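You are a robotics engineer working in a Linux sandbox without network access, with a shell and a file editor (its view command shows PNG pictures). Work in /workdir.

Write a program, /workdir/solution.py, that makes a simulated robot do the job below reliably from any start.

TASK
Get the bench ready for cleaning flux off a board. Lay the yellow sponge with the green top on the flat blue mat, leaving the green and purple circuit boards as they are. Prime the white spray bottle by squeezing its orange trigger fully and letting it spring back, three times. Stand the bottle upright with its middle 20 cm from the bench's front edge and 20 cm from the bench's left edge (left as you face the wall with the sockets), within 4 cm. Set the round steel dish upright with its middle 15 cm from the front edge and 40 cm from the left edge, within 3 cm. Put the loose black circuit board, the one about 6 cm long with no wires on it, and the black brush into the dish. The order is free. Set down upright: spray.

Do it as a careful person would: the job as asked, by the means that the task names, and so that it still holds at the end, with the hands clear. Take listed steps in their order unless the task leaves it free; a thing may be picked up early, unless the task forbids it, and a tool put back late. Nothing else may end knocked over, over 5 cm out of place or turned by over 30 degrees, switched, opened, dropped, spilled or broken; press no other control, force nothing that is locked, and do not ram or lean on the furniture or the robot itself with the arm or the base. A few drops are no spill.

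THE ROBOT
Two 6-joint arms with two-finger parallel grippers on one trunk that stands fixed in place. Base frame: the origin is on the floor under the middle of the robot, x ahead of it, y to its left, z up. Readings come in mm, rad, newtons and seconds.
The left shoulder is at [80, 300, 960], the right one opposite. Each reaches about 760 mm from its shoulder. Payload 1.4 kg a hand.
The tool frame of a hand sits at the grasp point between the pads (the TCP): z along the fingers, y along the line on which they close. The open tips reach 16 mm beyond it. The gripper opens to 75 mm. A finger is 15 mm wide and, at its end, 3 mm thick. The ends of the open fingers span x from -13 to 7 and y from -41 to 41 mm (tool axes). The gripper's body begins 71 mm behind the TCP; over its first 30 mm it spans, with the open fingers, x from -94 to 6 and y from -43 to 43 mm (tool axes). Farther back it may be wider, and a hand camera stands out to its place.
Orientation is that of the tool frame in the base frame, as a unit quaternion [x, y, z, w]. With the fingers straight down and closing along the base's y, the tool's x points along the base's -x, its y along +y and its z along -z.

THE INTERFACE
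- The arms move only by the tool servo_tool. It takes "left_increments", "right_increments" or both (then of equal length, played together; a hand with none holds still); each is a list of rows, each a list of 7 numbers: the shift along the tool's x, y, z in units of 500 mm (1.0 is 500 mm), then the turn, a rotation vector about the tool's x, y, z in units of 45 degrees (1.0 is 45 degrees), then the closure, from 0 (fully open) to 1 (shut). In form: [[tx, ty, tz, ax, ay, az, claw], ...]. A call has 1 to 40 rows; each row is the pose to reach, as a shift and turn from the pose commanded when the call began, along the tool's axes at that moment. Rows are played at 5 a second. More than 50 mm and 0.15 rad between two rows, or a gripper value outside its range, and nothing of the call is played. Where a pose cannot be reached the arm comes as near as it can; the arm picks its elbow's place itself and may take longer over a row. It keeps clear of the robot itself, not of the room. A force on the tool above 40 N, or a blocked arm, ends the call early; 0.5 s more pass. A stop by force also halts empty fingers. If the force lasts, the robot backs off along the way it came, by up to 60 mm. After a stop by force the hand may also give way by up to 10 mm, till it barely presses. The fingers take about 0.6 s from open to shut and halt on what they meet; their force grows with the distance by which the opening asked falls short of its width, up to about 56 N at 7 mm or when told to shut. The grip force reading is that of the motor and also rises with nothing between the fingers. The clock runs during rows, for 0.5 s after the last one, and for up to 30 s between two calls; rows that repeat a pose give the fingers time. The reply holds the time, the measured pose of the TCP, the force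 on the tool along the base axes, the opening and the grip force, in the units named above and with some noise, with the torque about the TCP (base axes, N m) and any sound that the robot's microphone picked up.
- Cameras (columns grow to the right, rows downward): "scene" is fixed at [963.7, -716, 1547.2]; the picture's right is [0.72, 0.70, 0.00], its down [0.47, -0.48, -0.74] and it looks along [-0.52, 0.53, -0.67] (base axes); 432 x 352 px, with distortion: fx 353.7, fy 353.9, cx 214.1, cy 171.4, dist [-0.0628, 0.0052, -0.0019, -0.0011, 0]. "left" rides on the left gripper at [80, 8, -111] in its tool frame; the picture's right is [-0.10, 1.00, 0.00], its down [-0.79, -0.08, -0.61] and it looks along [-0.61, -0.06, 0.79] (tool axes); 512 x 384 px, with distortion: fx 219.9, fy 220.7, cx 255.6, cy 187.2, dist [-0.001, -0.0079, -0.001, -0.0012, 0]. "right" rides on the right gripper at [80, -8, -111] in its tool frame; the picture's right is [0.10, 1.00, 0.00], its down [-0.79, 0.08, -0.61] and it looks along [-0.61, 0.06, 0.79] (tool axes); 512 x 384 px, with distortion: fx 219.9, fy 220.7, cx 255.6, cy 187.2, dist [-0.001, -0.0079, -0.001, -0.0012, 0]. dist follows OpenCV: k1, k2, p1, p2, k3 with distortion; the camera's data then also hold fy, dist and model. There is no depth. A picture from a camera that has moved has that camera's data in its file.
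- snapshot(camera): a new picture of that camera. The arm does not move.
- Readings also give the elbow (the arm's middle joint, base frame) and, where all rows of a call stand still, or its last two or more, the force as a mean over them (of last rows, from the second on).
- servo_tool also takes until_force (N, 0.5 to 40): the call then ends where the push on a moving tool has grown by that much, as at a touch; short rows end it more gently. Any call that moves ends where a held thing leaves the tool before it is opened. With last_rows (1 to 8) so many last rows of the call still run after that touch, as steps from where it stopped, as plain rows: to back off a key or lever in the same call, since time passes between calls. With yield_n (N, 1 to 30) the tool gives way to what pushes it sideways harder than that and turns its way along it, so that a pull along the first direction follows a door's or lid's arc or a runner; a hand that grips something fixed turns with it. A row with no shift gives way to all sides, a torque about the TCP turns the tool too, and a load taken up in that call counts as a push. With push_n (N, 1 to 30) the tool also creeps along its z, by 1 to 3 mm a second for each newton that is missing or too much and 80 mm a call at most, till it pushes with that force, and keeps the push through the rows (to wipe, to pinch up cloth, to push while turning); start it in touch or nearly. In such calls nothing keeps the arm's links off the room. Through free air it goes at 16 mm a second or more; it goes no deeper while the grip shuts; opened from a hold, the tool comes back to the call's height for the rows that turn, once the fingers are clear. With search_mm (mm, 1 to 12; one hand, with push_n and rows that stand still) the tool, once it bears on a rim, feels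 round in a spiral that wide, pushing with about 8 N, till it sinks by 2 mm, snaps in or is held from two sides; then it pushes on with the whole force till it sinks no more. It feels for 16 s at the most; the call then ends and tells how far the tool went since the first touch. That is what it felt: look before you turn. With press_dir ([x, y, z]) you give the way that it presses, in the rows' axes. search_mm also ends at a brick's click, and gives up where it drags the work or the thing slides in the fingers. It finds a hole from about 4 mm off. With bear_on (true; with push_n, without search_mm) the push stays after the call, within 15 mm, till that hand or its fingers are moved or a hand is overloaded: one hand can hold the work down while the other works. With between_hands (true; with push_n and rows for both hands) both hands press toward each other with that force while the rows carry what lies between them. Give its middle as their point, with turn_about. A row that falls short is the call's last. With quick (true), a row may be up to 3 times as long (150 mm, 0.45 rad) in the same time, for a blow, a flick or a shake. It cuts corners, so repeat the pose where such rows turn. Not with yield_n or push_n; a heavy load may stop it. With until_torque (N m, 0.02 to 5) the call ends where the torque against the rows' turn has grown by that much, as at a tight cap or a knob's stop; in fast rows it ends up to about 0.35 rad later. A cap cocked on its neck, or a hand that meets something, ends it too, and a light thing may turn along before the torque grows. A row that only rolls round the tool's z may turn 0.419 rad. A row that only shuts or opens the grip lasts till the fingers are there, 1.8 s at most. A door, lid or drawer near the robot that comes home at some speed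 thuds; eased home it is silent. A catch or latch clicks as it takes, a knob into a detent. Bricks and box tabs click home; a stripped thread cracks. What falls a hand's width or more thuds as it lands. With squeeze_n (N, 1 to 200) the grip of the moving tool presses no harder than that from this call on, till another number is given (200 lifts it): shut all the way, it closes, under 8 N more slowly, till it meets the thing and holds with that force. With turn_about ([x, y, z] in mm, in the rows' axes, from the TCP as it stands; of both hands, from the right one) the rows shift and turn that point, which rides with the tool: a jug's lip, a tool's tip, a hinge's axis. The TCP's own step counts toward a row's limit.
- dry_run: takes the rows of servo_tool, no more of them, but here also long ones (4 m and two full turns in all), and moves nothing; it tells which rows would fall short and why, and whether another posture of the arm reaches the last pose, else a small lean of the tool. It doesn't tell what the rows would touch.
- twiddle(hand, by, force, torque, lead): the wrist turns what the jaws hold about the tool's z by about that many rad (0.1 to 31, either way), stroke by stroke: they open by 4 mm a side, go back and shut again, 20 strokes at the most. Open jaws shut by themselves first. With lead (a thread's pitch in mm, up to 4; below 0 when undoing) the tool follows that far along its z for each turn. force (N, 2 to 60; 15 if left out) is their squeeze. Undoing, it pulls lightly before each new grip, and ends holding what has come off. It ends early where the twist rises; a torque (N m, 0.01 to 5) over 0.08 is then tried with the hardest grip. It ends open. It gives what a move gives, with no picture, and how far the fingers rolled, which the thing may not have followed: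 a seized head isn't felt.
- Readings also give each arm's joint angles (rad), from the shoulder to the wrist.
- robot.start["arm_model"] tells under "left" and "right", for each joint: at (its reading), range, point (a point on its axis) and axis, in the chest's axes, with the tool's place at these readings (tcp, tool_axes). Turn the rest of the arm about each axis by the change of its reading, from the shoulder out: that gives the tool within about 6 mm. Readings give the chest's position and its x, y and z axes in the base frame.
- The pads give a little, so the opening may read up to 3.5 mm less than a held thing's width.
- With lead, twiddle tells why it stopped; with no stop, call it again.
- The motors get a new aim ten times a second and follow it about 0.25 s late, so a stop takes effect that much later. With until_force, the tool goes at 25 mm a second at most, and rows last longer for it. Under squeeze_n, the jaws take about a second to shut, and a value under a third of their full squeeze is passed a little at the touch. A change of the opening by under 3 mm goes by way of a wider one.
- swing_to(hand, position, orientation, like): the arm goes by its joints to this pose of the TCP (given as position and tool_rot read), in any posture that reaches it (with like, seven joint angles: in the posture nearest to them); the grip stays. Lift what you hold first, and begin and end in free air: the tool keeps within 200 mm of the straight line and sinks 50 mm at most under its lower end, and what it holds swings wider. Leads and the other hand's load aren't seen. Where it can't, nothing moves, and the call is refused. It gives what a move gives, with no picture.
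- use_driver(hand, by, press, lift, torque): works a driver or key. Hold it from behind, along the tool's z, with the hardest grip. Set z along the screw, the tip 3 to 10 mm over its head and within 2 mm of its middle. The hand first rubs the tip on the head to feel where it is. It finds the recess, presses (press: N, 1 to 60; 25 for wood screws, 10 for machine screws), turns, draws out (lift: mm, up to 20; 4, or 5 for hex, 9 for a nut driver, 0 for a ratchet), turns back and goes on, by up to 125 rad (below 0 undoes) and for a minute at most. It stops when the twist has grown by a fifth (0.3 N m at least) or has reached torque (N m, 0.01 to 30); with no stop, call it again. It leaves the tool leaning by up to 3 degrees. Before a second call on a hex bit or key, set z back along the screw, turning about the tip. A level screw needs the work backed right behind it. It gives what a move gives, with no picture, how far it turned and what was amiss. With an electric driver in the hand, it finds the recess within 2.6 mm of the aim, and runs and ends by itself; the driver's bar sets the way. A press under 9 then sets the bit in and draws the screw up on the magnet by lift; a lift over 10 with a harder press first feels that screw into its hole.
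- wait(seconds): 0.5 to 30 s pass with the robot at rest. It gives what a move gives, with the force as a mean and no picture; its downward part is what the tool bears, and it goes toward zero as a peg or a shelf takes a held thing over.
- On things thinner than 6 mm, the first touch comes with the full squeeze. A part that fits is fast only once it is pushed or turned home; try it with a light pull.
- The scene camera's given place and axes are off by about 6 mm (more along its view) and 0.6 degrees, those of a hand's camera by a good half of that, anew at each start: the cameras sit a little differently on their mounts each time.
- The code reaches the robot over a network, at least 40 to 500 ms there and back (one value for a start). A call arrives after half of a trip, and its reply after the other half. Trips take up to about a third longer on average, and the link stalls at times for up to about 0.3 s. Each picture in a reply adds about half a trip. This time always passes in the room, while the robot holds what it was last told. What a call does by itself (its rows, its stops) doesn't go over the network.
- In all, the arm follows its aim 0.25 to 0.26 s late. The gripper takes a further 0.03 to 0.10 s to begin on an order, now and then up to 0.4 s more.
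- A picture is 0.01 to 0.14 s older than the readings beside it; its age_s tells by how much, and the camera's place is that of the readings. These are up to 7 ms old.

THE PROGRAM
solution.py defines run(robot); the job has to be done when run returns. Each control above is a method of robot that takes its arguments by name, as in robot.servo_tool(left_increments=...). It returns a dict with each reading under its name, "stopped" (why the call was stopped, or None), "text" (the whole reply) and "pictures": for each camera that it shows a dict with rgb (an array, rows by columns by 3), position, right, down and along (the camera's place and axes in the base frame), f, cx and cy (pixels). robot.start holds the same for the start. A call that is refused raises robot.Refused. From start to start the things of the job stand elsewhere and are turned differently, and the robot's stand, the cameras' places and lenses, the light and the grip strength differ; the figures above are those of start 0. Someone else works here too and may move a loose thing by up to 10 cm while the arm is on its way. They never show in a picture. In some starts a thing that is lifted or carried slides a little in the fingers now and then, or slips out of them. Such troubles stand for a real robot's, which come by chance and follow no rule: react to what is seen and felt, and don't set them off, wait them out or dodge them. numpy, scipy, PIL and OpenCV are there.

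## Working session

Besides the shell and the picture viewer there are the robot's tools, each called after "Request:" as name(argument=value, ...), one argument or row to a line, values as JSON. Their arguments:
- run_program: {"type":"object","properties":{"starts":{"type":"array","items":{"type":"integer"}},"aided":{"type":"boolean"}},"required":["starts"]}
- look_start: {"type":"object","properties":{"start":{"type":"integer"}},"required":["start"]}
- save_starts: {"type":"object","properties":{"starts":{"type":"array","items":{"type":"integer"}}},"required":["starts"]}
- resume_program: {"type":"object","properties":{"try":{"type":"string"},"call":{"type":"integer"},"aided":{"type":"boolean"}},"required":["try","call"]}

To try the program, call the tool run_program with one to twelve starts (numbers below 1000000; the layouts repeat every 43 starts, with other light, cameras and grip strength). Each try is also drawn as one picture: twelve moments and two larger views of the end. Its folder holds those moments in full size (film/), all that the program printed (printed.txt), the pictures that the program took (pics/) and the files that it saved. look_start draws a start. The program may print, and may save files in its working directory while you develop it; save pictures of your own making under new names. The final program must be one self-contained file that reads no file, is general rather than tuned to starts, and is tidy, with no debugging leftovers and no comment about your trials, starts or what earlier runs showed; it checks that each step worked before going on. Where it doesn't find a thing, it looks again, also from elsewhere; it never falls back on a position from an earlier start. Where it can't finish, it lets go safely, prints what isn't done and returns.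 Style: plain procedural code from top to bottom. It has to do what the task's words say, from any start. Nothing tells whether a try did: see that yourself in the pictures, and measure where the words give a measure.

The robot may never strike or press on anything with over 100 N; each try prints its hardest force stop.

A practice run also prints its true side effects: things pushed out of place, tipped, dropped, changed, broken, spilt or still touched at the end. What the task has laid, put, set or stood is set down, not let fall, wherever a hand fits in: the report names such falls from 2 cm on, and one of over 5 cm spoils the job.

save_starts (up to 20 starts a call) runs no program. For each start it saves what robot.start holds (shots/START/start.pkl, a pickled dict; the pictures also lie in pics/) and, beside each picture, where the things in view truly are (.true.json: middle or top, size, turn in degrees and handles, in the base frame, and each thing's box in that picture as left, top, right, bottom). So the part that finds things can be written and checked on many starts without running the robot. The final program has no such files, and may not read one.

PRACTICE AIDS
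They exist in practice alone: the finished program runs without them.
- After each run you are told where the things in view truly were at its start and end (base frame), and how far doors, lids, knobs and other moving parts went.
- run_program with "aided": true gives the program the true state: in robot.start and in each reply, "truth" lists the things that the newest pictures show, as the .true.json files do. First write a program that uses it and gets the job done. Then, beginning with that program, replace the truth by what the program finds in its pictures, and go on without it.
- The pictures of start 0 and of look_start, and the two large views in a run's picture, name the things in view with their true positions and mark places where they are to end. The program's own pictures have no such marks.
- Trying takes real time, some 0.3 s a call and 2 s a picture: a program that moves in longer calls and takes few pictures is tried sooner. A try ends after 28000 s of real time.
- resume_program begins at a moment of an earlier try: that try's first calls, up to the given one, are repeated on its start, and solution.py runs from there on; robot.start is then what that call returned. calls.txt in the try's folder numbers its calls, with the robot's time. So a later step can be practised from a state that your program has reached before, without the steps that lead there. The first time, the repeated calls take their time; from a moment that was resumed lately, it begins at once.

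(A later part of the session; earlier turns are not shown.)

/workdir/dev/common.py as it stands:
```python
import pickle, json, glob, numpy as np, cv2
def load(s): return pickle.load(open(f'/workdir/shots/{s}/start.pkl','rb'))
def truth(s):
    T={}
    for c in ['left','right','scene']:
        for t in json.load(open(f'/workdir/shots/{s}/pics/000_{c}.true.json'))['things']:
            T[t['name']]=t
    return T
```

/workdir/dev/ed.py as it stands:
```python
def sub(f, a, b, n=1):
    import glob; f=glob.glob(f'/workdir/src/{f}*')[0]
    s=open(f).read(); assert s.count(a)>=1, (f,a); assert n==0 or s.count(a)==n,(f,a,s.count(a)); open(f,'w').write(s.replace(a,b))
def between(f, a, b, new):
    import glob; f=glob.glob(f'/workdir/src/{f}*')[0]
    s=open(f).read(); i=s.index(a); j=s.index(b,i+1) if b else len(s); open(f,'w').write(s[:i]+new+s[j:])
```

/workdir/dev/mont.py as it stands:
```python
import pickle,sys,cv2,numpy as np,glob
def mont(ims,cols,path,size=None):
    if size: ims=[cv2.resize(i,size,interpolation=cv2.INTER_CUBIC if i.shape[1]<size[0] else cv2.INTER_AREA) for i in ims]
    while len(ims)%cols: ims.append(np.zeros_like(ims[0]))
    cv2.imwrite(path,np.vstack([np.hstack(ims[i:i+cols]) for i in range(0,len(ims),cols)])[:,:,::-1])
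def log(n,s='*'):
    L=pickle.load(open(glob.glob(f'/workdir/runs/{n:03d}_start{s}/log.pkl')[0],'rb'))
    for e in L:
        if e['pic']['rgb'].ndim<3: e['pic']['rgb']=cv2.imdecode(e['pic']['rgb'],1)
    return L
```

```bash
cd /workdir; cat src/70_plan*
```

```text
# ---------------------------------------------------------------- planning

PINCH, TIP = np.array([2.0, 0.0, 10.0]), np.array([6.7, 0.0, 16.0])
TILTS = [0.0, 0.2, 0.4, 0.55, 0.7, 0.8, 0.87]
HANG = {"bottle": 13.0, "dish": 10.0}  # how much lower a heavy thing may hang than the readings tell


def grip_table(spots, heights, R, width, opening, cost, skew=0.0):
    """Grips that pinch at these spots, with the fingertips this high above the bench."""
    p = spots - R @ PINCH
    p[:, 2] = BENCH + heights - (R @ TIP)[:, 2]
    return [dict(zip(("p", "R", "width", "opening", "cost", "skew"), values))
            for values in zip(p, R, *[np.broadcast_to(column, len(p)) for column in (width, opening, cost, skew)])]


def grips(name):
    """The ways to hold a thing, in its own frame. A skew grip turns the thing by that much as the fingers shut."""
    if name == "sponge":
        azimuth, tilt, back, lean = grid([0, np.pi], TILTS, [0, 12, 24], [0, -0.15, 0.15, -0.28, 0.28])
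        table = grip_table(-back[:, None] * heading(azimuth), 13 + 12 * np.abs(lean), turn(0, lean) @ aim(azimuth, tilt), 64, OPEN,
                           tilt + (back / 18) ** 2 + 4 * (lean != 0) + 16 * np.abs(lean))
        return [grip for grip, usable in zip(table, (lean == 0) | ((back == 0) & (tilt < 0.6))) if usable]
    if name == "board":
        side, tilt, back, skew = grid(range(4), TILTS, [-2, 6, 14], [0, -0.2, 0.2, -0.4, 0.4])
        across = side % 2 == 0
        cost = tilt + np.where(across, (back / 12) ** 2, 0.5 + (back / 5) ** 2) + np.abs(skew) * np.where(across, 3, 11)
        return grip_table(-back[:, None] * heading(side * np.pi / 2), 2.5, aim(side * np.pi / 2, tilt), np.where(across, 29, 52),
                          np.where(across, 52 + 30 * np.abs(skew), OPEN), cost, skew)
    if name == "brush":
        azimuth, tilt, along, skew = grid([0, np.pi], TILTS, [0, -18, 18], [0, -0.25, 0.25, -0.5, 0.5, -0.75, 0.75])
        return grip_table(along[:, None] * heading(0 * along), 2.5, aim(azimuth, tilt), 9, 40 + 30 * np.abs(skew),
                          tilt + np.abs(along) / 25 + 3 * np.abs(skew) + 3 * (np.abs(skew) > 0.6), skew)
    if name == "dish":
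        angle, side, tilt = grid(np.arange(24) * np.pi / 12, [-1, 1], TILTS[:5])
        R = turn(2, angle) @ turn(1, 0.3) @ aim(side * np.pi / 2, tilt)
        return grip_table(69.5 * heading(angle), 20, R, 3, 36, tilt)
    azimuth, tilt, skew = grid([0, np.pi], [0.6, 0.8, 1.0, 1.2, 1.4], [0, -0.22, 0.22, -0.45, 0.45])
    blind = (azimuth == 0) * np.maximum(1 - tilt, 0)  # from high up behind it, the head hides its orange parts
    head = [dict(p=(BENCH + 208) * UP, R=aim(a, t), width=22, opening=OPEN, cost=1.5 * (t - 0.6) + 2.5 * abs(k) + 4 * b, skew=k)
            for a, t, k, b in zip(azimuth, tilt, skew, blind) if abs(k) < 0.3 or a == 0 or t < 0.9]
    side, lean, tilt = grid([-1, 1], [-0.15, 0, 0.15], [1.35, 1.5])
    return head + [dict(p=(BENCH + 156) * UP - 7 * R[:, 2], R=R, width=31, opening=47, cost=2.8 + abs(k), skew=0)
                   for R, k in zip(aim(side * (np.pi / 2 - lean), tilt), lean)]


def trigger_grips():
    """The ways to have one finger before the trigger and the other behind the neck, under the head's tail."""
    side, tilt = grid([-1, 1], [1.35, 1.5])
    return [dict(p=[14, 0, BENCH + 149] + 2 * R[:, 2], R=R, width=62, opening=OPEN, cost=3 * (1.5 - t), skew=0)
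            for R, t in zip(aim(side * np.pi / 2, tilt), tilt)]


def hand_at(grip, poses, lift=0.0):
    """Where the hand is when it holds a thing at these poses."""
    R = turn(2, poses[..., 2])
    return R @ grip["p"] + poses * [1, 1, 0] + np.multiply.outer(lift, UP), R @ grip["R"]


def as_held(grip, pose):
    """The pose that a thing takes when the fingers shut on it."""
    spot = (grip["p"] + grip["R"] @ PINCH)[:2]
    return np.r_[pose[:2] + (turn(2, pose[2]) - turn(2, pose[2] + grip["skew"]))[:2, :2] @ spot, pose[2] + grip["skew"]]


def way_out(name, R):
    """From a grip to the free air next to it."""
    if name == "bottle":
        return -85 * R[..., 2]
    return 60 * UP - 25 * R[..., 2] * [1, 1, 0]


def reach_room(hand, name, grip, poses, lift, width):
    """Room to reach and clearance from other things for the hand at a thing and on its way in."""
    p, R = hand_at(grip, poses, lift)
    q, room = solve(hand, np.array([p + share * way_out(name, R) for share in (0, 0.4, 1)]), np.array([R] * 3))
    room = np.where(cramped(q), -1, room).min(0)
    return room, (clearance(hand, q, width, name).min(0) if np.any(room > 0) else room)


def footprint(name):
    """Points on the outline and the underside of a thing."""
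    x, y = grid(*[np.arange(-78, 79, 3.0)] * 2)
    points = np.c_[x, y, 0 * x + BENCH]
    depth = -np.min([outside(points, np.zeros(3), shape) for shape in SHAPES[name]], 0)
    return points[(depth >= 0) & (((depth < 3) & ((x + y) % 6 == 0)) | ((x % 18 == 0) & (y % 18 == 0)))]


def spread_out(name, poses, lift):
    """The footprint at each of these poses."""
    return footprint(name) @ np.swapaxes(turn(2, poses[..., 2]), -1, -2) + (poses * [1, 1, 0] + np.multiply.outer(lift, UP))[..., None, :]


def thing_gap(name, poses, lift):
    return gaps(spread_out(name, poses, lift), name, False).min(-1)


def goal_spot(name):
    return on_bench(*{"bottle": (200, 200), "dish": (150, 400)}[name])


def middle_ahead(name):
    """How far ahead of its pose a thing's middle will be in the end; each squeeze draws the bottle a little toward its trigger."""
    return (17.0 - 4 * S["squeezes"]) * (name == "bottle")


def goals(name):
    """Poses at which a thing may be set down for good, the height of the surface there and the cost of each."""
    if name == "sponge":
        u, v, yaw = grid(np.arange(-124, 125, 4.0), np.arange(-56, 57, 4.0), np.arange(18) * np.pi / 18)
        poses = placed(np.c_[u, v, 0 * u], S["mat"]) + np.outer(yaw + S["mat"][2], UP)
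        poses = poses[np.min([outside(poses, S["things"][board], SHAPES[board][0]) for board in ("green", "purple")], 0) > 36]
        x, y = grid(np.linspace(-44, 44, 9), np.linspace(-30, 30, 11))
        under = np.c_[x, y, 0 * x] @ np.swapaxes(turn(2, poses[:, 2]), 1, 2) + poses[:, None] * [1, 1, 0]
        share = ramp(outside(under, S["mat"], (0, *MAT_SIZE / 2, 0)), 3, -3).mean(1)
        poses, share = poses[share > 0.62], share[share > 0.62]
        gap = thing_gap(name, poses, 0.0)
        poses, cost = poses[gap > 4.5], (14 * (1 - share) + 0.3 * np.maximum(9 - gap, 0))[gap > 4.5]
        return np.vstack([poses, poses + np.pi * UP]), MAT_TOP - BENCH, np.r_[cost, cost]
    if name in IN_DISH:
        yaw, side = grid(np.arange(36) * np.pi / 18, [-1, 1] if name == "board" else [0])
        poses = S["things"]["dish"] * [1, 1, 0] + 31 * side[:, None] * heading(yaw + np.pi / 2) + np.outer(yaw, UP)
        other = "brush" if name == "board" else "board"
        if in_dish(other):
            gap = outside(spread_out(name, poses, 0.0), S["things"][other], SHAPES[other][0]).min(-1)
            return poses, IN_DISH[name], 0.3 * np.maximum(7 - gap, 0)
        toward = np.arctan2(*(S["things"]["dish"] - foot("right"))[1::-1])
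        return poses, IN_DISH[name], 1.5 * wrap(yaw - toward, np.pi) ** 2
    angle, off, yaw = grid(np.arange(6) * np.pi / 3, [0, 12], np.arange(24) * np.pi / 12)
    distinct = (off > 0) | (angle == 0)
    poses = goal_spot(name) * [1, 1, 0] + off[:, None] * heading(angle) + np.outer(yaw, UP) - middle_ahead(name) * heading(yaw)
    poses, cost = poses[distinct], off[distinct] / 8
    if name == "bottle" and S["squeezes"] < 3:
        ease = np.max([np.minimum(*reach_room(hand, name, grip, poses, 0.0, OPEN)) for hand in SIDE for grip in trigger_grips()], 0)
        toward = np.arctan2(*(goal_spot(name) - foot("left"))[1::-1])
        cost += 5 * (ease < 12) + wrap(poses[:, 2] - toward - np.pi / 2, np.pi) ** 2 + 0.3 * (np.sin(poses[:, 2]) < 0)
        cost += 1.5 * (np.cos(poses[:, 2] - np.arctan2(*(goal_spot(name) - S["eye"])[1::-1])) > 0.88)
    cost += 0.3 * np.maximum(8 - outside(spread_out(name, poses, 0.0), S["mat"], (0, *MAT_SIZE / 2, 0)).min(-1), 0)
    free = thing_gap(name, poses, 0.0) > 8
    return poses[free], 0.0, cost[free]


def spare_spots(name):
    """Free places on the bench where a thing can wait, as goals gives them."""
    back, right, yaw = grid(np.arange(90, 300, 40), np.arange(70, 850, 45), np.arange(12) * np.pi / 6)
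    poses = np.array([on_bench(*spot) for spot in zip(back, right)]) * [1, 1, 0] + np.outer(yaw, UP)
    free = (thing_gap(name, poses, 0.0) > 35) & (outside(poses, S["mat"], (0, *MAT_SIZE / 2, 0)) > 75)
    for other in ("bottle", "dish"):
        free &= (other == name) | (np.linalg.norm((poses - goal_spot(other))[:, :2], axis=1) > 150)
    return poses[free], 0.0, np.linalg.norm((poses - S["things"][name])[free, :2], axis=1) / 200


def surface(name):
    """How high above the bench a thing lies."""
    return IN_DISH[name] if in_dish(name) else (MAT_TOP - BENCH) * on_mat(S["things"][name], -10)


def carry_path(hand, name, grip, start, goal):
    """Poses and heights along which a held thing goes to its goal, as low as the things on the way let it; or None."""
    best, hang = (np.inf, None), HANG.get(name, 0.0)
    lifts = np.array([20.0, 29, 38, 48, 58, 70]) + hang
    across = np.cross((goal - start) * [1, 1, 0], UP)
    across /= np.linalg.norm(across) + 1e-6
    short = wrap(goal[2] - start[2])
    for bow, twist in zip(*grid([0, -90, 90, -180, 180], [short, short - np.copysign(2 * np.pi, short)])):
        share = np.linspace(0, 1, int((np.linalg.norm((goal - start)[:2]) + 2 * abs(bow)) / 20 + abs(twist) / 0.08) + 3)[:, None]
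        poses = start + share * np.r_[(goal - start)[:2], twist] + bow * np.sin(np.pi * share) * across
        back = (poses[:, :2] - S["bench"][:2]) @ heading(S["bench"][2])[:2]
        left = (poses[:, :2] - S["bench"][:2]) @ heading(S["bench"][2] + np.pi / 2)[:2]
        if abs(bow) / 6 >= best[0] or back.min() < min(back[0], back[-1], 60) - 1 or left.max() > max(left[0], left[-1], -60) + 1:
            continue
        stack = np.broadcast_to(poses[:, None], (len(poses), len(lifts), 3))
        q, room = solve(hand, *hand_at(grip, stack, lifts))
        if room.max(1).min() < 0:
            continue
        gap = np.minimum(thing_gap(name, stack, lifts - hang), clearance(hand, q, grip["width"], name))
        need = np.minimum(12, np.minimum(gap[0].max() - 1 + 40 * share, gap[-1].max() - 1 + 40 * (1 - share)))
        if not (gap >= need).any(1).all():
            continue
        least = lifts[(gap >= need).argmax(1)]
        if name in IN_DISH and np.linalg.norm((goal - S["things"]["dish"])[:2]) < 58:
            least[-1] = max(least[-1], 58)
        steps = np.abs(np.subtract.outer(np.arange(len(poses)), np.arange(len(poses))))
        heights = (least - 12 * np.maximum(steps - 1, 0)).max(1)
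        q, room = solve(hand, *hand_at(grip, poses, heights))
        cost = heights.max() * (3 if hang else 0.5) + abs(bow) / 6
        if room.min() > 2 and np.abs(np.diff(q, axis=0)).max() < 0.4 and not cramped(q).any() and cost < best[0]:
            best = cost, (poses, heights)
    return best[1]


def strain(room, gap):
    """The cost of working close to the arm's limits or to other things."""
    return np.where((room > 3) & (gap > 1), np.maximum(15 - room, 0) / 8 + np.maximum(14 - gap, 0) / 6, np.inf)


def ease_at(hand, name, grip, poses, level, costs):
    """The cost of setting a thing down, or taking it up, at each of the poses; only the most promising are fully checked."""
    total = costs + strain(solve(hand, *hand_at(grip, poses, level))[1], 99)
    order = np.argsort(total)[:60]
    room, gap = reach_room(hand, name, grip, poses[order], level, min(grip["width"] + 12, OPEN))
    checked = np.full(len(poses), np.inf)
    checked[order] = total[order] + strain(room + 99 * (room > 3), gap + 8)
    return checked


def load_point(grip):
    """Where the weight of the held thing acts, in the tool frame."""
    return -(grip["p"] * [1, 1, 0]) @ grip["R"]


def droop(name, hand, grip, poses):
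    """The cost of bearing a thing at these poses where the arm gives so far under it that it may count as blocked."""
    worst = 0.0
    for q in solve(hand, *hand_at(grip, poses))[0] if name == "bottle" else []:
        R = chain(hand, np.array([q, q - GIVE * levers(hand, q, load_point(grip))]))[1]
        worst = max(worst, Rotation.from_matrix(R[0].T @ R[1]).magnitude())
    return 80 * max(worst - 0.155, 0)


def taking_cost(name, hand, grip):
    """The cost of bringing a hand to a grip on a thing where it lies. Grips like those that have failed cost more."""
    pose = as_held(grip, S["things"][name])
    p, R = hand_at(grip, pose)
    if solve(hand, p, R)[1] < 0:
        return np.inf
    cost = grip["cost"] + strain(*reach_room(hand, name, grip, pose, surface(name), grip["opening"]))
    cost += 9 * bool(grip["skew"] and thing_gap(name, pose, 0.0) < 2)
    cost += 0.8 * sum((name, hand) == miss[:2] and np.linalg.norm(miss[2] - grip["R"]) < 0.4 for miss in S["misses"])
    return cost + 9 * any(name == "dish" and outside(p, S["things"][other], SHAPES[other][0]) < 28 for other in contents())


def plan(name, targets):
    """The best hand, grip and goal for moving a thing to one of the targets; or None."""
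    poses, level, costs = targets
    options = []
    for hand in SIDE if len(poses) else []:
        for grip in grips(name):
            start, cost = as_held(grip, S["things"][name]), taking_cost(name, hand, grip)
            if np.isfinite(cost):
                total = cost + ease_at(hand, name, grip, poses, level, costs + 0.15 * np.abs(wrap(poses[:, 2] - start[2])))
                options += [(total[k] + droop(name, hand, grip, np.array([start, poses[k]])), hand, grip, start, poses[k])
                            for k in np.argsort(total)[:12:4] if np.isfinite(total[k])]
    for cost, hand, grip, start, goal in sorted(options, key=lambda option: option[0])[:40]:
        path = carry_path(hand, name, grip, start, goal)
        if path is not None:
            return {"name": name, "hand": hand, "grip": grip, "goal": goal, "level": level, "path": path, "cost": cost}
    return None


def out_of_the_way(other, move):
    """Targets for a thing at which it does not hinder a planned move."""
    p, R = hand_at(move["grip"], *move["path"])
    p, R = np.vstack([p, p + way_out(move["name"], R)]), np.vstack([R, R])
    p, R, arm = true_chain(move["hand"], solve(move["hand"], p, R)[0])
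    balls = hand_balls(OPEN)
    swept = np.concatenate([p[:, None] + balls[:, :3] @ np.swapaxes(R, 1, 2), arm], 1)
    radii = np.broadcast_to(np.r_[balls[:, 3], np.full(arm.shape[1], 42)], swept.shape[:2])
    low = swept[..., 2] - radii < BENCH + SHAPES[other][-1][4] + 25
    poses, level, costs = spare_spots(other)
    if other in HANG:
        final = goals(other)
        poses, costs = np.vstack([poses, final[0]]), np.r_[costs + 3, final[2]]
    gap = np.array([(outside(swept[low], pose, SHAPES[other][0]) - radii[low]).min(initial=99) for pose in poses])
    free = (gap > 15) & (np.linalg.norm((poses - S["things"][other])[:, :2], axis=1) > 30)
    return poses[free], level, (costs + np.maximum(35 - gap, 0) / 10)[free]


def next_move(name, loose):
    """The move that brings a thing to its goal; else one that takes a loose thing out of its way, or lays it down for a better grip."""
    targets = goals(name)
    loose = [other for other in loose if other != name and other in S["seen"] and not in_dish(other)
             and not (other == "dish" and name in IN_DISH)]
    if not len(targets[0]):
        for other in loose if name in HANG else []:
            if outside(spread_out(other, S["things"][other], 0.0), goal_spot(name), (0, 0, 0, 65 if name == "bottle" else 85)).min() < 0:
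                return plan(other, spare_spots(other))
        return None
    direct = plan(name, targets)
    endings = [(grip["cost"] + ease_at(hand, name, grip, *targets).min(), hand, grip) for hand in SIDE for grip in grips(name)
               if name == "sponge" or (direct is None and not grip["skew"])]
    endings = sorted([ending for ending in endings if np.isfinite(ending[0])], key=lambda ending: ending[0])
    enough = min([ending[0] + 1.3 for ending in endings] + [targets[2].min() + 6.5]) if name == "sponge" else 7.0
    direct_cost = direct["cost"] if direct else np.inf
    if direct and (direct_cost < enough or S["detours"].get(name, 0) > 2):
        return direct
    S["detours"][name] = S["detours"].get(name, 0) + 1
    for other in loose:
        pose = S["things"].pop(other)
        freed = plan(name, goals(name))
        S["things"][other] = pose
        move = freed and freed["cost"] < np.clip(direct_cost - 3, enough, enough + 2) and plan(other, out_of_the_way(other, freed))
        if move:
            return move
    poses, level, costs = spare_spots(name)
    onward = [cost + ease_at(hand, name, grip, poses, level, costs) for cost, hand, grip in endings[:12] if cost < enough]
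    regrip = onward and plan(name, (poses, level, np.min(onward, 0)))
    return regrip if regrip and regrip["cost"] < direct_cost + 2 else direct
```

```bash
cd /workdir; cat src/80_do* src/90_main*
```

```text
# ---------------------------------------------------------------- handling

SQUEEZE = {"sponge": 3.5, "board": 30, "brush": 35, "dish": 200, "bottle": 200}
RELEASE = {"sponge": 11, "board": 12, "brush": 12, "dish": 20, "bottle": 50}  # how much wider than the thing the fingers open
WEIGHT = {"bottle": 1.0, "dish": 0.65}


def lag(hand):
    """How far the hand is from where it is aimed."""
    return hand_pose(hand)[0] - aimed(hand)[0]


def grip_pose(name, grip):
    return hand_at(grip, as_held(grip, S["things"][name]), surface(name))


def look_again(name, hand, views):
    """Measures a thing from the hand that stands before it. Tells whether it is still where it was."""
    before = S["things"][name]
    views.append(look(hand))
    if name == "bottle":
        across = np.cross(aimed(hand)[1][:, 2], UP)
        pose, score = fit_bottle(views, before, across / np.linalg.norm(across))
        report("fit", pose - before, score)  # debug
        if score > 0.5:
            keep(name, pose, views[-1])
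            return apart(pose, before) < 25
    if not spot_in(name, views[-1]):
        report("not seen", name)  # debug
        S["doubt"].add(name)
        return False
    report("hover", name, S["things"][name] - before)  # debug
    return name != "bottle" and apart(S["things"][name], before) < 20


def reach_for(name, hand, grip):
    """Puts the open fingers round a thing, looking at it on the way. If that fails, takes them away again and tells so."""
    views = []
    for view in close_views(name, S["things"][name], 2, hand) if name == "bottle" else []:
        if spot_in(name, view):
            views.append(view)
            break
    p, R = grip_pose(name, grip)
    q, room = solve(hand, p + way_out(name, R), R)
    if room < 0 or clearance(hand, q) < 0 or not (park(other_hand(hand)) and travel(hand, q)):
        return False
    for share, step in ((0.6, 12), (0, 7)):
        S["tag"] = f"hover {share} {name}"  # debug
        if not look_again(name, hand, views):
            break
        room, gap = reach_room(hand, name, grip, as_held(grip, S["things"][name]), surface(name), grip["opening"])
        if room < -1 or gap < -3:
            report("no room", room, gap)  # debug
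            break
        p, R = grip_pose(name, grip)
        if share == 0:
            set_grip(hand, grip["opening"], 1)
        if not straight(hand, p + share * way_out(name, R), R, step) or np.linalg.norm(lag(hand)) > 20:
            report("blocked", lag(hand))  # debug
            break
        settle(hand, 1.5, 3 if share else 2)
        if np.linalg.norm(lag(hand)) > (10 if share else 7):
            report("blocked", lag(hand))  # debug
            break
        if share == 0:
            return True
    back_out(name, hand, aimed(hand)[0] - p)
    return False


def centre_on_bottle(hand, grip):
    """Goes with the bottle's neck between the open fingers, until it leans on neither of them."""
    for _ in range(4):
        pose, score = refit_bottle(look(hand), S["things"]["bottle"])
        if score < 0.55:
            return
        note("bottle", pose)
        (p, R), (now_p, now_R) = hand_at(grip, pose), hand_pose(hand)
        report("centre", (p - now_p) @ R, Rotation.from_matrix(R.T @ now_R).magnitude(), score)  # debug
        askew = Rotation.from_matrix(R.T @ now_R).magnitude() > 0.25 and solve(hand, p, R)[1] > 0
        if abs((p - now_p) @ R[:, 1]) < 2.5 and np.linalg.norm(p - now_p) < 5 and not askew:
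            return
        straight(hand, p, R if askew else aimed(hand)[1], 4)
        settle(hand, 1.5, 2)


def let_go(name, hand, grip):
    """Hands a thing's weight over to what it stands on, opens the fingers and takes them away."""
    if S[hand]["load"]:
        follow(hand, [S[hand]["aim"]] * 6, load=0.0)
    open_to(hand, min(grip["width"] + RELEASE[name], grip["opening"]))
    report("opened", lag(hand), S["reply"][hand + "_force"])  # debug
    if name == "bottle" and grip["opening"] < 60:  # round the neck, the fingers first have to get clear of the head above them
        p, R = aimed(hand)
        straight(hand, p - 10 * UP - 7 * R[:, 2], R, 5)
        centre_on_bottle(hand, dict(grip, p=grip["p"] - 10 * UP - 7 * grip["R"][:, 2]))
    back_out(name, hand)


def sponge_lies(hand):
    """Whether the hand's camera shows the sponge lying where it was left."""
    pose = S["things"]["sponge"]
    fits = [polish(matcher("sponge", *pair, pose), np.r_[pose, lift], 8.0) for pair in prepared("sponge", look(hand)) for lift in (0, 45)]
    fitted, score = max(fits, key=lambda fit: fit[1])
    report("sponge height", fitted[3], score)  # debug
    return score > 0.9 and abs(fitted[3]) < 12


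def back_out(name, hand, already=0.0):
    """Takes the open fingers away from a thing and opens them fully. A sponge that clings to them is laid down and let go anew."""
    p, R = aimed(hand)
    straight(hand, p + way_out(name, R) - already, R, 12)
    for _ in range(6):
        if name != "sponge" or sponge_lies(hand):
            break
        straight(hand, p, R, 8)
        empty = set_grip(hand, 0, 2, squeeze_n=SQUEEZE[name]) < 10
        open_to(hand, OPEN)
        straight(hand, p + way_out(name, R) - already, R, 12)
        if empty:
            break
    set_grip(hand, OPEN, 1)
    swing(hand, S[hand]["aim"])


def holds(hand, grip):
    """Whether the fingers stand as far apart as the thing makes them; a sponge gives a good deal."""
    least = 36 if grip["width"] > 60 else max(grip["width"] - 6, 1)
    return least < S["reply"][hand + "_grip_width"] < grip["width"] + 6


def held_pose(hand, grip):
    """Where the thing in the hand is."""
    p, R = hand_pose(hand)
    turned = R @ grip["R"].T
    yaw = np.arctan2(turned[1, 0], turned[0, 0])
    return np.r_[(p - turn(2, yaw) @ grip["p"])[:2], yaw]


def carry(hand, grip, poses, heights):
    """Lifts the held thing and takes it along a path, a stretch at a time. Tells whether it arrived."""
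    q = solve(hand, *hand_at(grip, poses, heights))[0]
    stops = not straight(hand, *hand_at(grip, poses[0], heights[0]), 8)
    report("  lifted", lag(hand), S["reply"][hand + "_force"])  # debug
    for first in range(1, len(q), 8):
        if holds(hand, grip):
            settle(hand, 5, 3)
        if stops > 2 or not holds(hand, grip) or np.linalg.norm(lag(hand)) > 20:
            return False
        stretch = list(q[first:first + 8])
        stops += not follow(hand, stretch + stretch[-1:])
        carried()  # debug
    if holds(hand, grip):
        settle(hand, 3, 2)
    return holds(hand, grip) and np.linalg.norm((held_pose(hand, grip) - poses[-1])[:2]) < 25


def over_dish(hand, goal):
    """The goal, put right by a last look at the dish; or None if the dish is not there."""
    before = S["things"]["dish"]
    if not (spot_in("dish", look(hand), within=21) or spot_in("dish", look("scene"))):
        return None
    moved = (S["things"]["dish"] - before) * [1, 1, 0]
    report("dish", moved)  # debug
    return goal + moved if np.linalg.norm(moved) < 25 else None


def lower(name, hand, grip, pose, level):
    """Lowers the held thing until the surface bears it. Tells whether its way down was free."""
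    p, R = hand_at(grip, pose, level)
    straight(hand, np.r_[p[:2], aimed(hand)[0][2]], R, 8)
    straight(hand, p + (9 + HANG.get(name, 0)) * UP, R, 8)
    report("above", lag(hand), S["reply"][hand + "_force"])  # debug
    if name in IN_DISH and lag(hand)[2] > 14:
        return False
    settle(hand, 2, 3)
    report("settled", lag(hand), S["reply"][hand + "_force"])  # debug
    straight(hand, p - (0 if name in HANG else 3) * UP, R, 4)
    report("down", lag(hand), S["reply"][hand + "_force"])  # debug
    return True


def shift(move):
    """Picks a thing up and sets it down as planned; where it can't go there, puts it back. Tells whether it got there."""
    name, hand, grip, goal = move["name"], move["hand"], move["grip"], move["goal"]
    report("move", name, hand, S["things"][name], goal, move["cost"], np.arccos(-grip["R"][2, 2]), grip["width"], move["path"][1].max())  # debug
    if not reach_for(name, hand, grip):
        return False
    start, level = as_held(grip, S["things"][name]), surface(name)
    path = carry_path(hand, name, grip, start, goal)
    if path is not None:
        set_grip(hand, 0, 2, squeeze_n=SQUEEZE[name])
    report("grip", path is not None, S["reply"][hand + "_grip_width"], S["reply"][hand + "_gripper_force"], lag(hand))  # debug
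    if path is None or not holds(hand, grip):
        open_to(hand, grip["opening"])
        back_out(name, hand)
        return False
    if name in WEIGHT:
        S[hand]["load at"] = load_point(grip)
        follow(hand, [S[hand]["aim"]] * 6, load=WEIGHT[name])
        report("  borne", lag(hand), S["reply"][hand + "_force"])  # debug
    arrived = carry(hand, grip, *path)
    report("carried", arrived, S["reply"][hand + "_grip_width"], lag(hand))  # debug
    S["tag"] = "held " + name  # debug
    if arrived and name in IN_DISH and move["level"] > 0:
        goal = over_dish(hand, goal)
    else:  # debug
        look(hand)  # debug
    arrived = arrived and goal is not None and lower(name, hand, grip, goal, move["level"])
    if not arrived and holds(hand, grip):
        here = np.linalg.norm((path[0] - held_pose(hand, grip)) * [1, 1, 0], axis=1).argmin()
        back = carry(hand, grip, path[0][here::-1], path[1][here::-1])
        if holds(hand, grip):
            lower(name, hand, grip, start if back else held_pose(hand, grip), level)
    note(name, held_pose(hand, grip))
    let_go(name, hand, grip)
    S["tag"] = "left " + name  # debug
    if name in ("sponge", "dish"):
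        spot_in(name, look(hand), within=30)
    else:  # debug
        look(hand)  # debug
    return arrived


def prime(hand, grip):
    """Squeezes the trigger to its stop and lets it come back, until three strokes are counted. Tells whether they are."""
    report("prime", hand, np.arccos(-grip["R"][2, 2]))  # debug
    if not reach_for("bottle", hand, grip):
        return False
    S["tag"] = "priming"  # debug
    look(hand)  # debug
    while S["squeezes"] < 3:
        squeezed = set_grip(hand, 0, 5, squeeze_n=32)
        report("trigger", squeezed, S["reply"][hand + "_gripper_force"], trig(), lag(hand))  # debug
        set_grip(hand, min(squeezed + 7, OPEN), 1)
        pushes_back = S["reply"][hand + "_gripper_force"] > 1.5
        report("  half", S["reply"][hand + "_grip_width"], S["reply"][hand + "_gripper_force"], trig())  # debug
        set_grip(hand, OPEN, 5)
        centre_on_bottle(hand, grip)
        report("  open", trig())  # debug
        if not (43 < squeezed < 55 and pushes_back):
            break
        S["squeezes"] += 1
    back_out("bottle", hand)
    S["seen close"].discard("bottle")
    return S["squeezes"] >= 3


# ---------------------------------------------------------------- the job

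ROUNDS = 20
JOBS = {"sponge": "laying the sponge on the mat", "bottle": "standing the bottle at its place", "priming": "priming the bottle",
        "dish": "setting the dish at its place", "board": "putting the board into the dish", "brush": "putting the brush into the dish"}


def glance():
    """Parks the arms and notes what the scene camera shows outside the dish. Gives the picture."""
    for hand in SIDE:
        park(hand)
    S["tag"] = "review"  # debug
    view, settled = look("scene"), contents()
    S["seen"], mat = set(), find_mat(view)
    if mat is not None and np.linalg.norm((mat - S["mat"])[:2]) > 10:
        report("mat", mat - S["mat"])  # debug
        for name in {"green", "purple"} & set(S["things"]):
            note(name, S["things"][name] + (mat - S["mat"]) * [1, 1, 0])
        S["mat"] = mat
    if "sponge" in S["things"] and on_mat(S["things"]["sponge"], -30):  # its green top could pass for a board's
        settled += [name for name in ("green", "purple") if name in S["things"]]
    for name in HIDDEN_BY:
        if name not in settled:
            spot_in(name, view, True)
    check()  # debug
    S["tag"] = "search"  # debug
    if "bottle" not in S["seen"]:
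        search("bottle")
    return view


def review():
    """Finds all things anew, with the hands' cameras where the scene camera does not show them."""
    seen_close = set(S["seen close"])
    view = glance()
    for name in sorted((S["doubt"] | (seen_close - S["seen close"])) & S["seen"] & set(MOVABLE)):
        report("confirm", name)  # debug
        confirm(name)
    S["doubt"] = set()
    if ("dish" in S["seen"] or search("dish")) and not S["seen"] >= set(IN_DISH):
        S["tag"] = "inside"  # debug
        look_into_dish()
    S["tag"] = "search"  # debug
    for name in HIDDEN_BY:
        if name not in S["seen"] and name not in HANG and (name in MOVABLE or name not in S["things"]):
            report("search", name)  # debug
            if not (in_dish(name) and spot_in(name, view, True)):
                search(name)


def finished(job):
    if job == "priming":
        return S["squeezes"] >= 3
    if job not in S["seen"]:
        return False
    pose = S["things"][job]
    if job in IN_DISH:
        return in_dish(job)
    if job == "sponge":
        boards = [name for name in ("green", "purple") if name in S["things"]]
        return on_mat(pose, 4) and all(outside(spread_out(job, pose, 0.0), S["things"][name], SHAPES[name][0]).min() > -5 for name in boards)
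    middle = pose[:2] + middle_ahead(job) * heading(pose[2])[:2]
    return np.linalg.norm(middle - goal_spot(job)[:2]) < (26 if job == "bottle" else 23 if contents() else 18)


def attempt(job, loose, last_resort):
    """Makes one move toward a job, for which the loose things may be shifted. Tells whether there was one to make."""
    name = "bottle" if job == "priming" else job
    needed = {name, *{"sponge": ["green", "purple"], "board": ["dish"], "brush": ["dish"]}.get(job, [])}
    if name not in S["seen"] or not needed <= set(S["things"]):
        return False
    if job == "priming":
        cost, hand, grip = min([(taking_cost(name, hand, grip), hand, grip) for hand in SIDE for grip in trigger_grips()], key=lambda c: c[0])
        if cost < 4:
            if not prime(hand, grip):
                S["misses"].append((name, hand, grip["R"]))
            return True
        if not last_resort:
            return False
    move = next_move(name, loose)
    if not move:
        return False
    S["urgent"] = job if move["name"] != name else None
    if not shift(move):
        S["misses"].append((move["name"], move["hand"], move["grip"]["R"]))
    return True


def get_bearings():
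    """Finds the mat and the bench, and measures the errors of arms and cameras. Tells whether that worked."""
    spot_in("bottle", make_view("scene", S["robot"].start["pictures"]["scene"]), True)
    for hand in ("right", "left"):
        park(hand)
    for seed in range(4):
        view = look("scene")
        mat = find_mat(view)
        front = None if mat is None else find_front(view, mat)
        if front is None:
            continue
        S["mat"], S["bench"] = mat, front
        glance()
        S["tag"] = "cal"  # debug
        if survey(seed):
            S["seen close"], S["calibrated"] = set(), True
            return True
    return False


def run(robot):
    begin(robot)
    if not get_bearings():
        print("Nothing is done: the mat and the bench's edges could not be made out.")
        return
    for tries_left in range(ROUNDS, -1, -1):
        review()
        jobs = sorted([job for job in JOBS if not finished(job)], key=lambda job: job != S["urgent"])
        unfinished = [name for name in MOVABLE if name in jobs]
        if not (tries_left and (any(attempt(job, unfinished, False) for job in jobs) or any(attempt(job, MOVABLE, True) for job in jobs))):
            break
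    for hand in SIDE:
        park(hand)
    print("Not done: " + "; ".join(JOBS[job] for job in jobs) + "." if jobs else "All done.")
    final()  # debug
```

```bash
cd /workdir; cat dev/t2.py; echo ------; cat dev/k22.py; echo -----; cat dev/lib.py; echo ----; cat dev/aid.py
```

```text
from lib import *
import lib
for s in map(int,sys.argv[1:]):
    true_world(s);line=[f'{s:2d}'];S['seen']=set(S['things'])
    def shift(P):
        global t
        g=P['grip'];path=P['path'];m=P['name'];note(m,P['goal'])
        line.append(f"{m[:3]}{'' if finished(m) else '*'} {P['hand'][0]} c{P['cost']:.1f} t{np.arccos(-g['R'][2,2]):.1f} w{g['width']} h{path[1].max():.0f}"+(f" {time.time()-t:.0f}s" if time.time()-t>8 else ''))
        if m=='sponge' and finished(m): line[-1]+=f" cov{share(P['goal']):.2f}"
        return True
    def prime(hand,grip):
        S['squeezes']=3;line.append(f"P {hand[0]}{taking_cost('bottle',hand,grip):.1f}");return True
    lib.shift=shift;lib.prime=prime
    for k in range(14):
        t=time.time()
        jobs = sorted([job for job in JOBS if not finished(job)], key=lambda job: job != S["urgent"])
        unfinished = [name for name in MOVABLE if name in jobs]
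        if not (any(attempt(job, unfinished, False) for job in jobs) or any(attempt(job, MOVABLE, True) for job in jobs)): break
    print(" | ".join(line),jobs or '',flush=True)
------
from lib import *
import lib
from multiprocessing import Pool
def one(s):
    true_world(s);S['seen']=set(S['things']);t=goals('sponge')
    best=[]
    for hand in SIDE:
        for g in grips('sponge'):
            c=g['cost']+ease_at(hand,'sponge',g,*t)
            if np.isfinite(c.min()): best.append((c.min(),share(t[0][c.argmin()])))
    seq=[]
    for k in range(4):
        m=next_move('sponge',MOVABLE);note(m['name'],m['goal']);seq.append(m['name'][:2]+m['hand'][0])
        if finished('sponge'): break
    p=S['things']['sponge'];ins=-outside(p,S['mat'],(0,130,70,0))
    return f"{s}: {'+'.join(seq)} {share(p):.2f}/{min(best)[1]:.2f} in{ins:.0f} c{m['cost']:.1f}/{min(best)[0]:.1f}"
if __name__=='__main__':
    with Pool(2) as p: print(" | ".join(p.map(one,range(42))))
-----
import os; os.environ['OMP_NUM_THREADS']='1'; os.environ['OPENBLAS_NUM_THREADS']='1'
import glob,sys,time,pickle,json
sys.path.insert(0,'/workdir/dev')
from common import load,truth
from mont import mont,log
for f in sorted(glob.glob('/workdir/src/[0-9]*.py')): exec(compile(open(f).read(),f,'exec'))
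np.set_printoptions(precision=2,suppress=True,linewidth=200)
def reset():
    S.clear(); S.update({'mount':{},'things':{},'arm':{h:ARM_MEAN.copy() for h in SIDE},'scene':np.zeros(6),'eye':np.array([963.7,-716,1547.]),'seen':set(),'squeezes':0,'misses':[],'detours':{},'seen close':set(),'empty':[],'urgent':None,'doubt':set(),'calibrated':True})
def tbench(s):
    B=truth(s).get('bench left corner',{'top':[500,70]})['top'];return np.array([B[0]-170,B[1]+230,0])
def tpose(t): return np.array([*t['centre'][:2],np.radians(t['yaw'])])
def dots(im,uv,k=1,col=(255,0,0)):
    for p in np.reshape(uv,(-1,2)):
        cv2.circle(im,(int(round((p[0]+.5)*k-.5)),int(round((p[1]+.5)*k-.5))),1,col,-1)
def img(v,k=1): return cv2.resize(np.clip(v['rgb'],0,255).astype(np.uint8),None,fx=k,fy=k,interpolation=cv2.INTER_CUBIC)
def restore(e):
    reset(); S.update(pickle.loads(pickle.dumps(e['state']))); S['reply']=e['reply']
    return make_view(e['name'],e['pic'])
def state(n,s): return pickle.load(open(f'/workdir/runs/{n:03d}_start{s}/state.pkl','rb'))
def recal(n,s):
    L=log(n,s);st=state(n,s);reset();S['mount']=st['mount'];S['things']=st['things'];S['reply']=L[0]['reply']
    vs=[make_view(e['name'],e['pic']) for e in L if e['tag']=='cal']
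    S['mat']=find_mat(vs[-1]);S['bench']=find_front(vs[-1],S['mat'])
    t=time.time();print(calibrate(vs[-1],vs[:-1]),time.time()-t,S['mat'],S['bench'])
    return L
def plane(v,o,a,b,ra,rb,k=4,gain=1.2):
    A,B=np.meshgrid(np.arange(*ra,1/k),np.arange(*rb,1/k)[::-1]);P=o+A[...,None]*a+B[...,None]*b
    im=np.clip(sample(v['rgb'],project(v,P))*gain,0,255).astype(np.uint8).copy()
    for x in range(ra[0],ra[1],10):
        for z in range(rb[0],rb[1],10): cv2.circle(im,(int((x-ra[0])*k),int((rb[1]-z)*k)),1,(0,0,255),-1)
        if x%20==0: cv2.putText(im,str(x),(int((x-ra[0])*k)-8,im.shape[0]-4),0,0.4,(255,0,0))
    for z in range(rb[0],rb[1],20): cv2.putText(im,str(z),(0,int((rb[1]-z)*k)+4),0,0.4,(255,0,0))
    return im
NAMES={"bottle":"flux remover spray","dish":"parts dish","board":"spare controller board","brush":"flux brush","sponge":"sponge","green":"green power board","purple":"purple pasted board"}
def tp(T,n):
    t=T.get(NAMES[n])
    if t is None: return None
    c=np.array(t['centre'][:2]);a=np.radians(t.get('yaw',0))
    if n=='bottle': a+=np.pi;c=c-10*heading(a)[:2]
    if n=='sponge': a=box_of(np.array(t['corners']))[0][2]
    return np.r_[c,a]
def perr(n,p,t):
    d=p-t;d[2]=0 if n=='dish' else np.degrees(wrap(d[2],2*np.pi if n in('bottle','brush') else np.pi));return d
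def draw(im,v,n,pose,k=1):
    if n=='dish': dots(im,project(v,np.r_[pose[:2],RIM_TOP]+RIM*heading(np.arange(40)*np.pi/20)),k);return
    for part,sh in MODELS[n][0]:
        h=cv2.convexHull(np.round(((project(v,placed(part,pose))+.5)*k-.5)*4).astype(np.int32));cv2.polylines(im,[h],True,(255,0,0) if sh else (0,0,255),1,cv2.LINE_AA,2)
def use(n,s):
    L=log(n,s);st=state(n,s);reset();S.update(st);return L
def mk(e):
    S['reply']=e['reply'];return make_view(e['name'],e['pic'])
def true_world(s):
    reset();T=truth(s);S['bench']=tbench(s)*1.0;S['mat']=tpose(T['blue heat-proof board']);S['squeezes']=0;S['misses']=[];S['seen']=set(NAMES);S['detours']={}
    for n in NAMES:
        if tp(T,n) is not None: S['things'][n]=tp(T,n)
    m=S['mat']
    S['things']['green']=placed(np.array([-40.,0,0]),m)+[0,0,m[2]+0.1];S['things']['purple']=placed(np.array([65.,-10,0]),m)+[0,0,m[2]-0.14]
def share(p):
    x,y=grid(np.linspace(-46,46,24),np.linspace(-31,31,17));return (outside(placed(np.c_[x,y,0*x],p),S['mat'],(0,130,70,0))<0).mean()
def report(*a): print(*a)
def rawpics(n,s):
    out={}
    for f in sorted(glob.glob(f'/workdir/runs/{n:03d}_start{s}/pics/*.png')):
        k,c=f.split('/')[-1][:-4].split('_');d=json.load(open(f[:-4]+'.json'));d['rgb']=cv2.imread(f)[...,::-1].copy();out[int(k),c]=d
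    return out
def rawcal(n,s):
    """Calibrates from the pictures of an unaided try; gives its pictures."""
    P=rawpics(n,s)
    class Rb: start=load(s)
    begin(Rb)
    rep=dict(Rb.start)
    for h in SIDE:
        sd=SIDE[h];rep[h+'_joint angles']=np.insert(angles(h,np.array([200.0,-sd*420,1060]),aim(-sd*0.7,0.35))[0],2,0)
    S['reply']=rep
    keys=[k for k in P if k[0]>0];sc=[i for i,k in enumerate(keys) if k[1]=='scene']
    v=make_view('scene',P[keys[sc[0]]]);S['mat']=find_mat(v);S['bench']=find_front(v,S['mat'])
    vs=[make_view(k[1],P[k]) for k in keys[sc[1]+1:sc[2]+1]]
    calibrate(vs[-1],vs[:-1]);S['calibrated']=True
    return P
----


import pickle
np.set_printoptions(precision=1, suppress=True, linewidth=200)
LOG = []
TRUE = {}
NAMES = {"bottle": "flux remover spray", "dish": "parts dish", "board": "spare controller board", "brush": "flux brush", "sponge": "sponge"}
def look(name):
    r = S["robot"].snapshot(camera=name)
    v = make_view(name, r["pictures"][name])
    TRUE.clear(); TRUE.update({t["name"]: t for t in r.get("truth") or []})
    LOG.append(dict(tag=S.get("tag"), pic=dict(r["pictures"][name], rgb=cv2.imencode(".png", r["pictures"][name]["rgb"])[1]), name=name, truth=r.get("truth"), reply={k: x for k, x in S["reply"].items() if k not in ("pictures", "text")},
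                    state={k: pickle.loads(pickle.dumps(S[k])) for k in ("arm", "scene", "mount", "things", "mat", "bench", "left", "right", "seen", "squeezes") if k in S}))
    return v
def trig():
    return [t["now"] for t in S["reply"].get("truth") or [] if "trigger" in t["name"]]
def report(*a):
    line = " ".join(f"{x:.2f}" if isinstance(x, float) else str(np.array(x)) if isinstance(x, list) else str(x) for x in a)
    open("trace.txt", "a").write(f"{S['reply']['t']:.0f} {line}\n")
def check():
    out = []
    for n, k in NAMES.items():
        if n not in S["seen"]: out.append(n + " unseen")
        if k in TRUE and n in S["things"]:
            t = TRUE[k]; c = np.array(t["centre"][:2]); a = np.radians(t.get("yaw", 0))
            if n == "bottle": c = c + 10 * heading(a)[:2]
            out.append(f"{n} {(S['things'][n][:2] - c).round()} z{t['centre'][2]:.0f} t{t.get('tilt')}")
    report("check", " | ".join(out))
_run = run
def run(robot):
    try:
        _run(robot)
    finally:
        pickle.dump(LOG, open("log.pkl", "wb"))
        pickle.dump({k: S[k] for k in S if k not in ("robot", "reply", "debug views")}, open("state.pkl", "wb"))
_follow = follow
def follow(hand, path, **options):
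    before = joints(hand); a0 = S[hand]["aim"]
    ok = _follow(hand, path, **options)
    st = S[hand]
    open("joints.txt", "a").write(f"{S['reply']['t']:.1f} {hand[0]} n{len(path)} " + " ".join(str((1000 * x).round().astype(int).tolist()).replace(" ", "") for x in (st["aim"], st["aim"] - a0, joints(hand) - before, joints(hand) - st["aim"], st["lead"], st["trim"])) + f" {lag(hand).round(1).tolist()}\n".replace(", ", ","))
    return ok
def carried():
    T = {t["name"]: t for t in S["reply"].get("truth") or []}
    hand = "left" if S["left"]["grip"] > 0.5 else "right"
    out = [f"{n} {np.array(T[k]['centre']).round()} y{T[k].get('yaw')} t{T[k].get('tilt')}" for n, k in NAMES.items() if k in T and np.linalg.norm((T[k]["centre"] - hand_pose(hand)[0])[:2]) < 80]
    report("  seg", lag(hand), S["reply"][hand + "_grip_width"], hand_pose(hand)[0].round(), *out)
def final():
    S["tag"] = "final"; look("scene"); report("final", S["squeezes"])
```

```bash
cd /workdir; cat dev/e8.py; ls runs | tail -30
```

```text
def sp():
    t=[t for t in S["reply"].get("truth") or [] if t["name"]=="sponge"]
    return np.array(t[0]["centre"]),box_of(np.array(t[0]["corners"]))[0][2]
def run(robot):
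    begin(robot);get_bearings();review()
    cost,hand,grip=min([(taking_cost("sponge",h,g)-g["cost"]+abs(np.arccos(-g["R"][2,2])-0.75)+9*(g["cost"]>1.5),h,g) for h in SIDE for g in grips("sponge")],key=lambda c:c[0])
    if not reach_for("sponge",hand,grip): print("no reach");return
    home=S["things"]["sponge"].copy();out=open("cyc.txt","w")
    set_grip(hand,0,2,squeeze_n=2);look(hand)
    c,yaw=sp();bias=held_pose(hand,grip)-np.r_[c[:2],yaw];bias[2]=wrap(bias[2],np.pi)
    open_to(hand,OPEN);p,R=aimed(hand);straight(hand,p+way_out("sponge",R),R,12)
    rng=np.random.default_rng(int(abs(home[0])*1000))
    for k in range(45):
        c,yaw=sp()
        if c[2]>822: print("still up",c);return
        pose=np.r_[c[:2],yaw]+bias;pose[2]=home[2]+wrap(pose[2]-home[2],np.pi)
        side,dz,force=rng.uniform(-6,6),rng.choice([-6,0,5]),rng.choice([0,2,3.5,3.5,8])
        p,R=hand_at(grip,pose);p=p+side*R[:,1]+dz*UP
        straight(hand,p+0.6*way_out("sponge",R),R,12);settle(hand,1.5,2)
        straight(hand,p,R,7);c1=sp()[0];l=lag(hand);w=c2=0
        if force:
            w=set_grip(hand,0,2,squeeze_n=force)
            straight(hand,p+20*UP,R,8);c2=sp()[0][2]
            p,R=hand_at(grip,home);p=p+dz*UP
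            straight(hand,p+9*UP,R,8);straight(hand,p-3*UP,R,4);w=S["reply"][hand+"_grip_width"]
            open_to(hand,OPEN)
        p,R=aimed(hand);straight(hand,p+way_out("sponge",R),R,12)
        zs=[sp()[0][2]]
        while zs[-1]>822 and len(zs)<8:
            look(hand)
            straight(hand,p,R,8);set_grip(hand,0,2,squeeze_n=3.5);open_to(hand,OPEN);straight(hand,p+way_out("sponge",R),R,12);zs.append(sp()[0][2])
        out.write(f"{np.arccos(-grip['R'][2,2]):.2f} {side+l@R[:,1]:.1f} {dz} {l[2]:.1f} {force} {np.linalg.norm(c1-c):.1f} {w} {c2} {len(zs)-1} {zs[0]}\n");out.flush()
    pickle.dump(LOG, open("log.pkl", "wb"))
036_start5182
036_start5186
036_start5188
036_start5198
037_start5186
038_start5186
039_start5186
040_start5186
040_start5219
040_start5227
040_start5228
040_start5229
040_start5233
040_start5241
040_start5242
040_start5272
040_start5276
040_start5319
040_start5362
041_start1
041_start10
041_start13
041_start2
041_start20
041_start5
041_start8
041_start9
042_start5227
043_start5227
044_start5227
```

```bash
cd /workdir/dev; cp -r ../src src_v3; time python3 k22.py; python3 - <<'P'
from ed import *
sub('70','13 + 12 * np.abs(lean)','10 + 22 * np.abs(lean)')
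sub('80','"sponge": 3.5','"sponge": 2.5')
P
time python3 k22.py
```

```text
0: spl 0.68/0.68 in14 c5.6/5.5 | 1: spl 0.77/0.77 in18 c4.9/4.8 | 2: spl 0.77/0.77 in18 c4.9/4.9 | 3: spl 0.77/0.77 in18 c5.0/4.9 | 4: spl 0.77/0.77 in18 c5.0/4.9 | 5: spl 0.77/0.77 in18 c5.1/4.9 | 6: spr 0.64/0.64 in10 c6.3/6.2 | 7: bol+spl 0.77/0.77 in18 c5.1/4.8 | 8: spl 0.76/0.76 in18 c5.2/5.1 | 9: spl 0.77/0.77 in18 c4.8/4.8 | 10: spl 0.77/0.77 in18 c4.8/4.6 | 11: spl 0.77/0.77 in18 c4.9/4.8 | 12: spl 0.76/0.76 in18 c5.0/5.0 | 13: spl 0.77/0.77 in18 c4.9/4.9 | 14: spl 0.77/0.77 in18 c5.0/4.8 | 15: spl 0.77/0.77 in18 c4.9/4.9 | 16: spr 0.63/0.72 in10 c7.0/5.0 | 17: spl 0.77/0.77 in18 c4.9/4.9 | 18: spl 0.65/0.72 in14 c6.5/5.6 | 19: spl 0.77/0.77 in18 c4.9/4.9 | 20: spl 0.77/0.77 in18 c4.8/4.5 | 21: spl 0.77/0.77 in18 c4.7/4.5 | 22: spr 0.63/0.65 in10 c7.5/6.9 | 23: spl 0.77/0.77 in18 c4.9/4.9 | 24: bol+spl 0.68/0.73 in14 c5.6/5.8 | 25: bol+spl 0.77/0.77 in18 c4.9/4.8 | 26: dil+spr+spl 0.77/0.77 in18 c4.9/4.8 | 27: spl 0.77/0.77 in18 c4.9/4.6 | 28: bol+spl 0.77/0.76 in18 c5.0/4.8 | 29: spl 0.77/0.77 in18 c5.1/4.9 | 30: spl 0.64/0.77 in22 c15.0/4.9 | 31: spl 0.77/0.77 in18 c5.1/4.9 | 32: spl 0.77/0.77 in18 c4.8/4.8 | 33: spl 0.83/0.83 in22 c4.1/3.9 | 34: spl 0.76/0.76 in18 c5.0/4.9 | 35: spl 0.77/0.77 in18 c5.0/4.9 | 36: spl 0.77/0.77 in18 c4.5/4.5 | 37: spl 0.77/0.77 in18 c4.8/4.8 | 38: bol+spl 0.73/0.77 in18 c5.4/4.8 | 39: bol+spl 0.77/0.77 in18 c5.1/4.8 | 40: spl 0.76/0.76 in18 c5.4/5.2 | 41: spl 0.77/0.77 in18 c4.8/4.6
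0: spl 0.68/0.68 in14 c5.6/5.5 | 1: spl 0.77/0.77 in18 c5.4/5.3 | 2: spl 0.77/0.77 in18 c5.4/5.4 | 3: spl 0.77/0.77 in18 c5.5/5.4 | 4: spl 0.77/0.77 in18 c5.5/5.4 | 5: spl 0.77/0.77 in18 c5.6/5.4 | 6: spr 0.64/0.64 in10 c6.3/6.2 | 7: bol+spl 0.77/0.77 in18 c5.6/5.3 | 8: spl 0.77/0.77 in18 c5.5/5.4 | 9: spl 0.77/0.77 in18 c5.3/5.3 | 10: spl 0.77/0.77 in18 c5.3/5.1 | 11: spl 0.77/0.77 in18 c5.4/5.3 | 12: spl 0.73/0.73 in18 c5.5/5.4 | 13: spl 0.77/0.77 in18 c5.4/5.4 | 14: spl 0.77/0.77 in18 c5.5/5.3 | 15: spl 0.77/0.77 in18 c5.4/5.4 | 16: spr 0.63/0.72 in10 c6.9/5.0 | 17: spl 0.77/0.77 in18 c5.4/5.4 | 18: spl 0.63/0.72 in14 c6.5/5.6 | 19: spl 0.77/0.77 in18 c5.4/5.4 | 20: spl 0.77/0.77 in18 c5.3/5.0 | 21: spl 0.77/0.77 in18 c5.2/5.0 | 22: spr 0.63/0.65 in10 c7.4/6.9 | 23: spl 0.77/0.77 in18 c5.4/5.4 | 24: bol+spl 0.68/0.73 in14 c5.6/5.8 | 25: bol+spl 0.77/0.77 in18 c5.4/5.3 | 26: dil+spr 0.64/0.77 in10 c6.3/5.3 | 27: spl 0.77/0.77 in18 c5.4/5.1 | 28: spr 0.64/0.77 in10 c6.4/5.3 | 29: spl 0.77/0.77 in18 c5.6/5.4 | 30: spl 0.64/0.77 in22 c15.0/5.4 | 31: spl 0.77/0.77 in18 c5.6/5.4 | 32: spl 0.77/0.77 in18 c5.3/5.3 | 33: spl 0.83/0.83 in22 c4.1/3.9 | 34: spl 0.77/0.77 in18 c5.5/5.4 | 35: spl 0.77/0.77 in18 c5.5/5.4 | 36: spl 0.77/0.77 in18 c5.0/5.0 | 37: spl 0.77/0.77 in18 c5.3/5.3 | 38: bol+spl 0.68/0.77 in14 c5.7/5.3 | 39: bol+spl 0.77/0.77 in18 c5.6/5.3 | 40: spl 0.76/0.76 in18 c5.9/5.6 | 41: spl 0.77/0.77 in18 c5.3/5.1
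real	1m8.860s
user	1m54.946s
sys	0m5.781s

real	1m10.548s
user	1m51.606s
sys	0m5.833s
```

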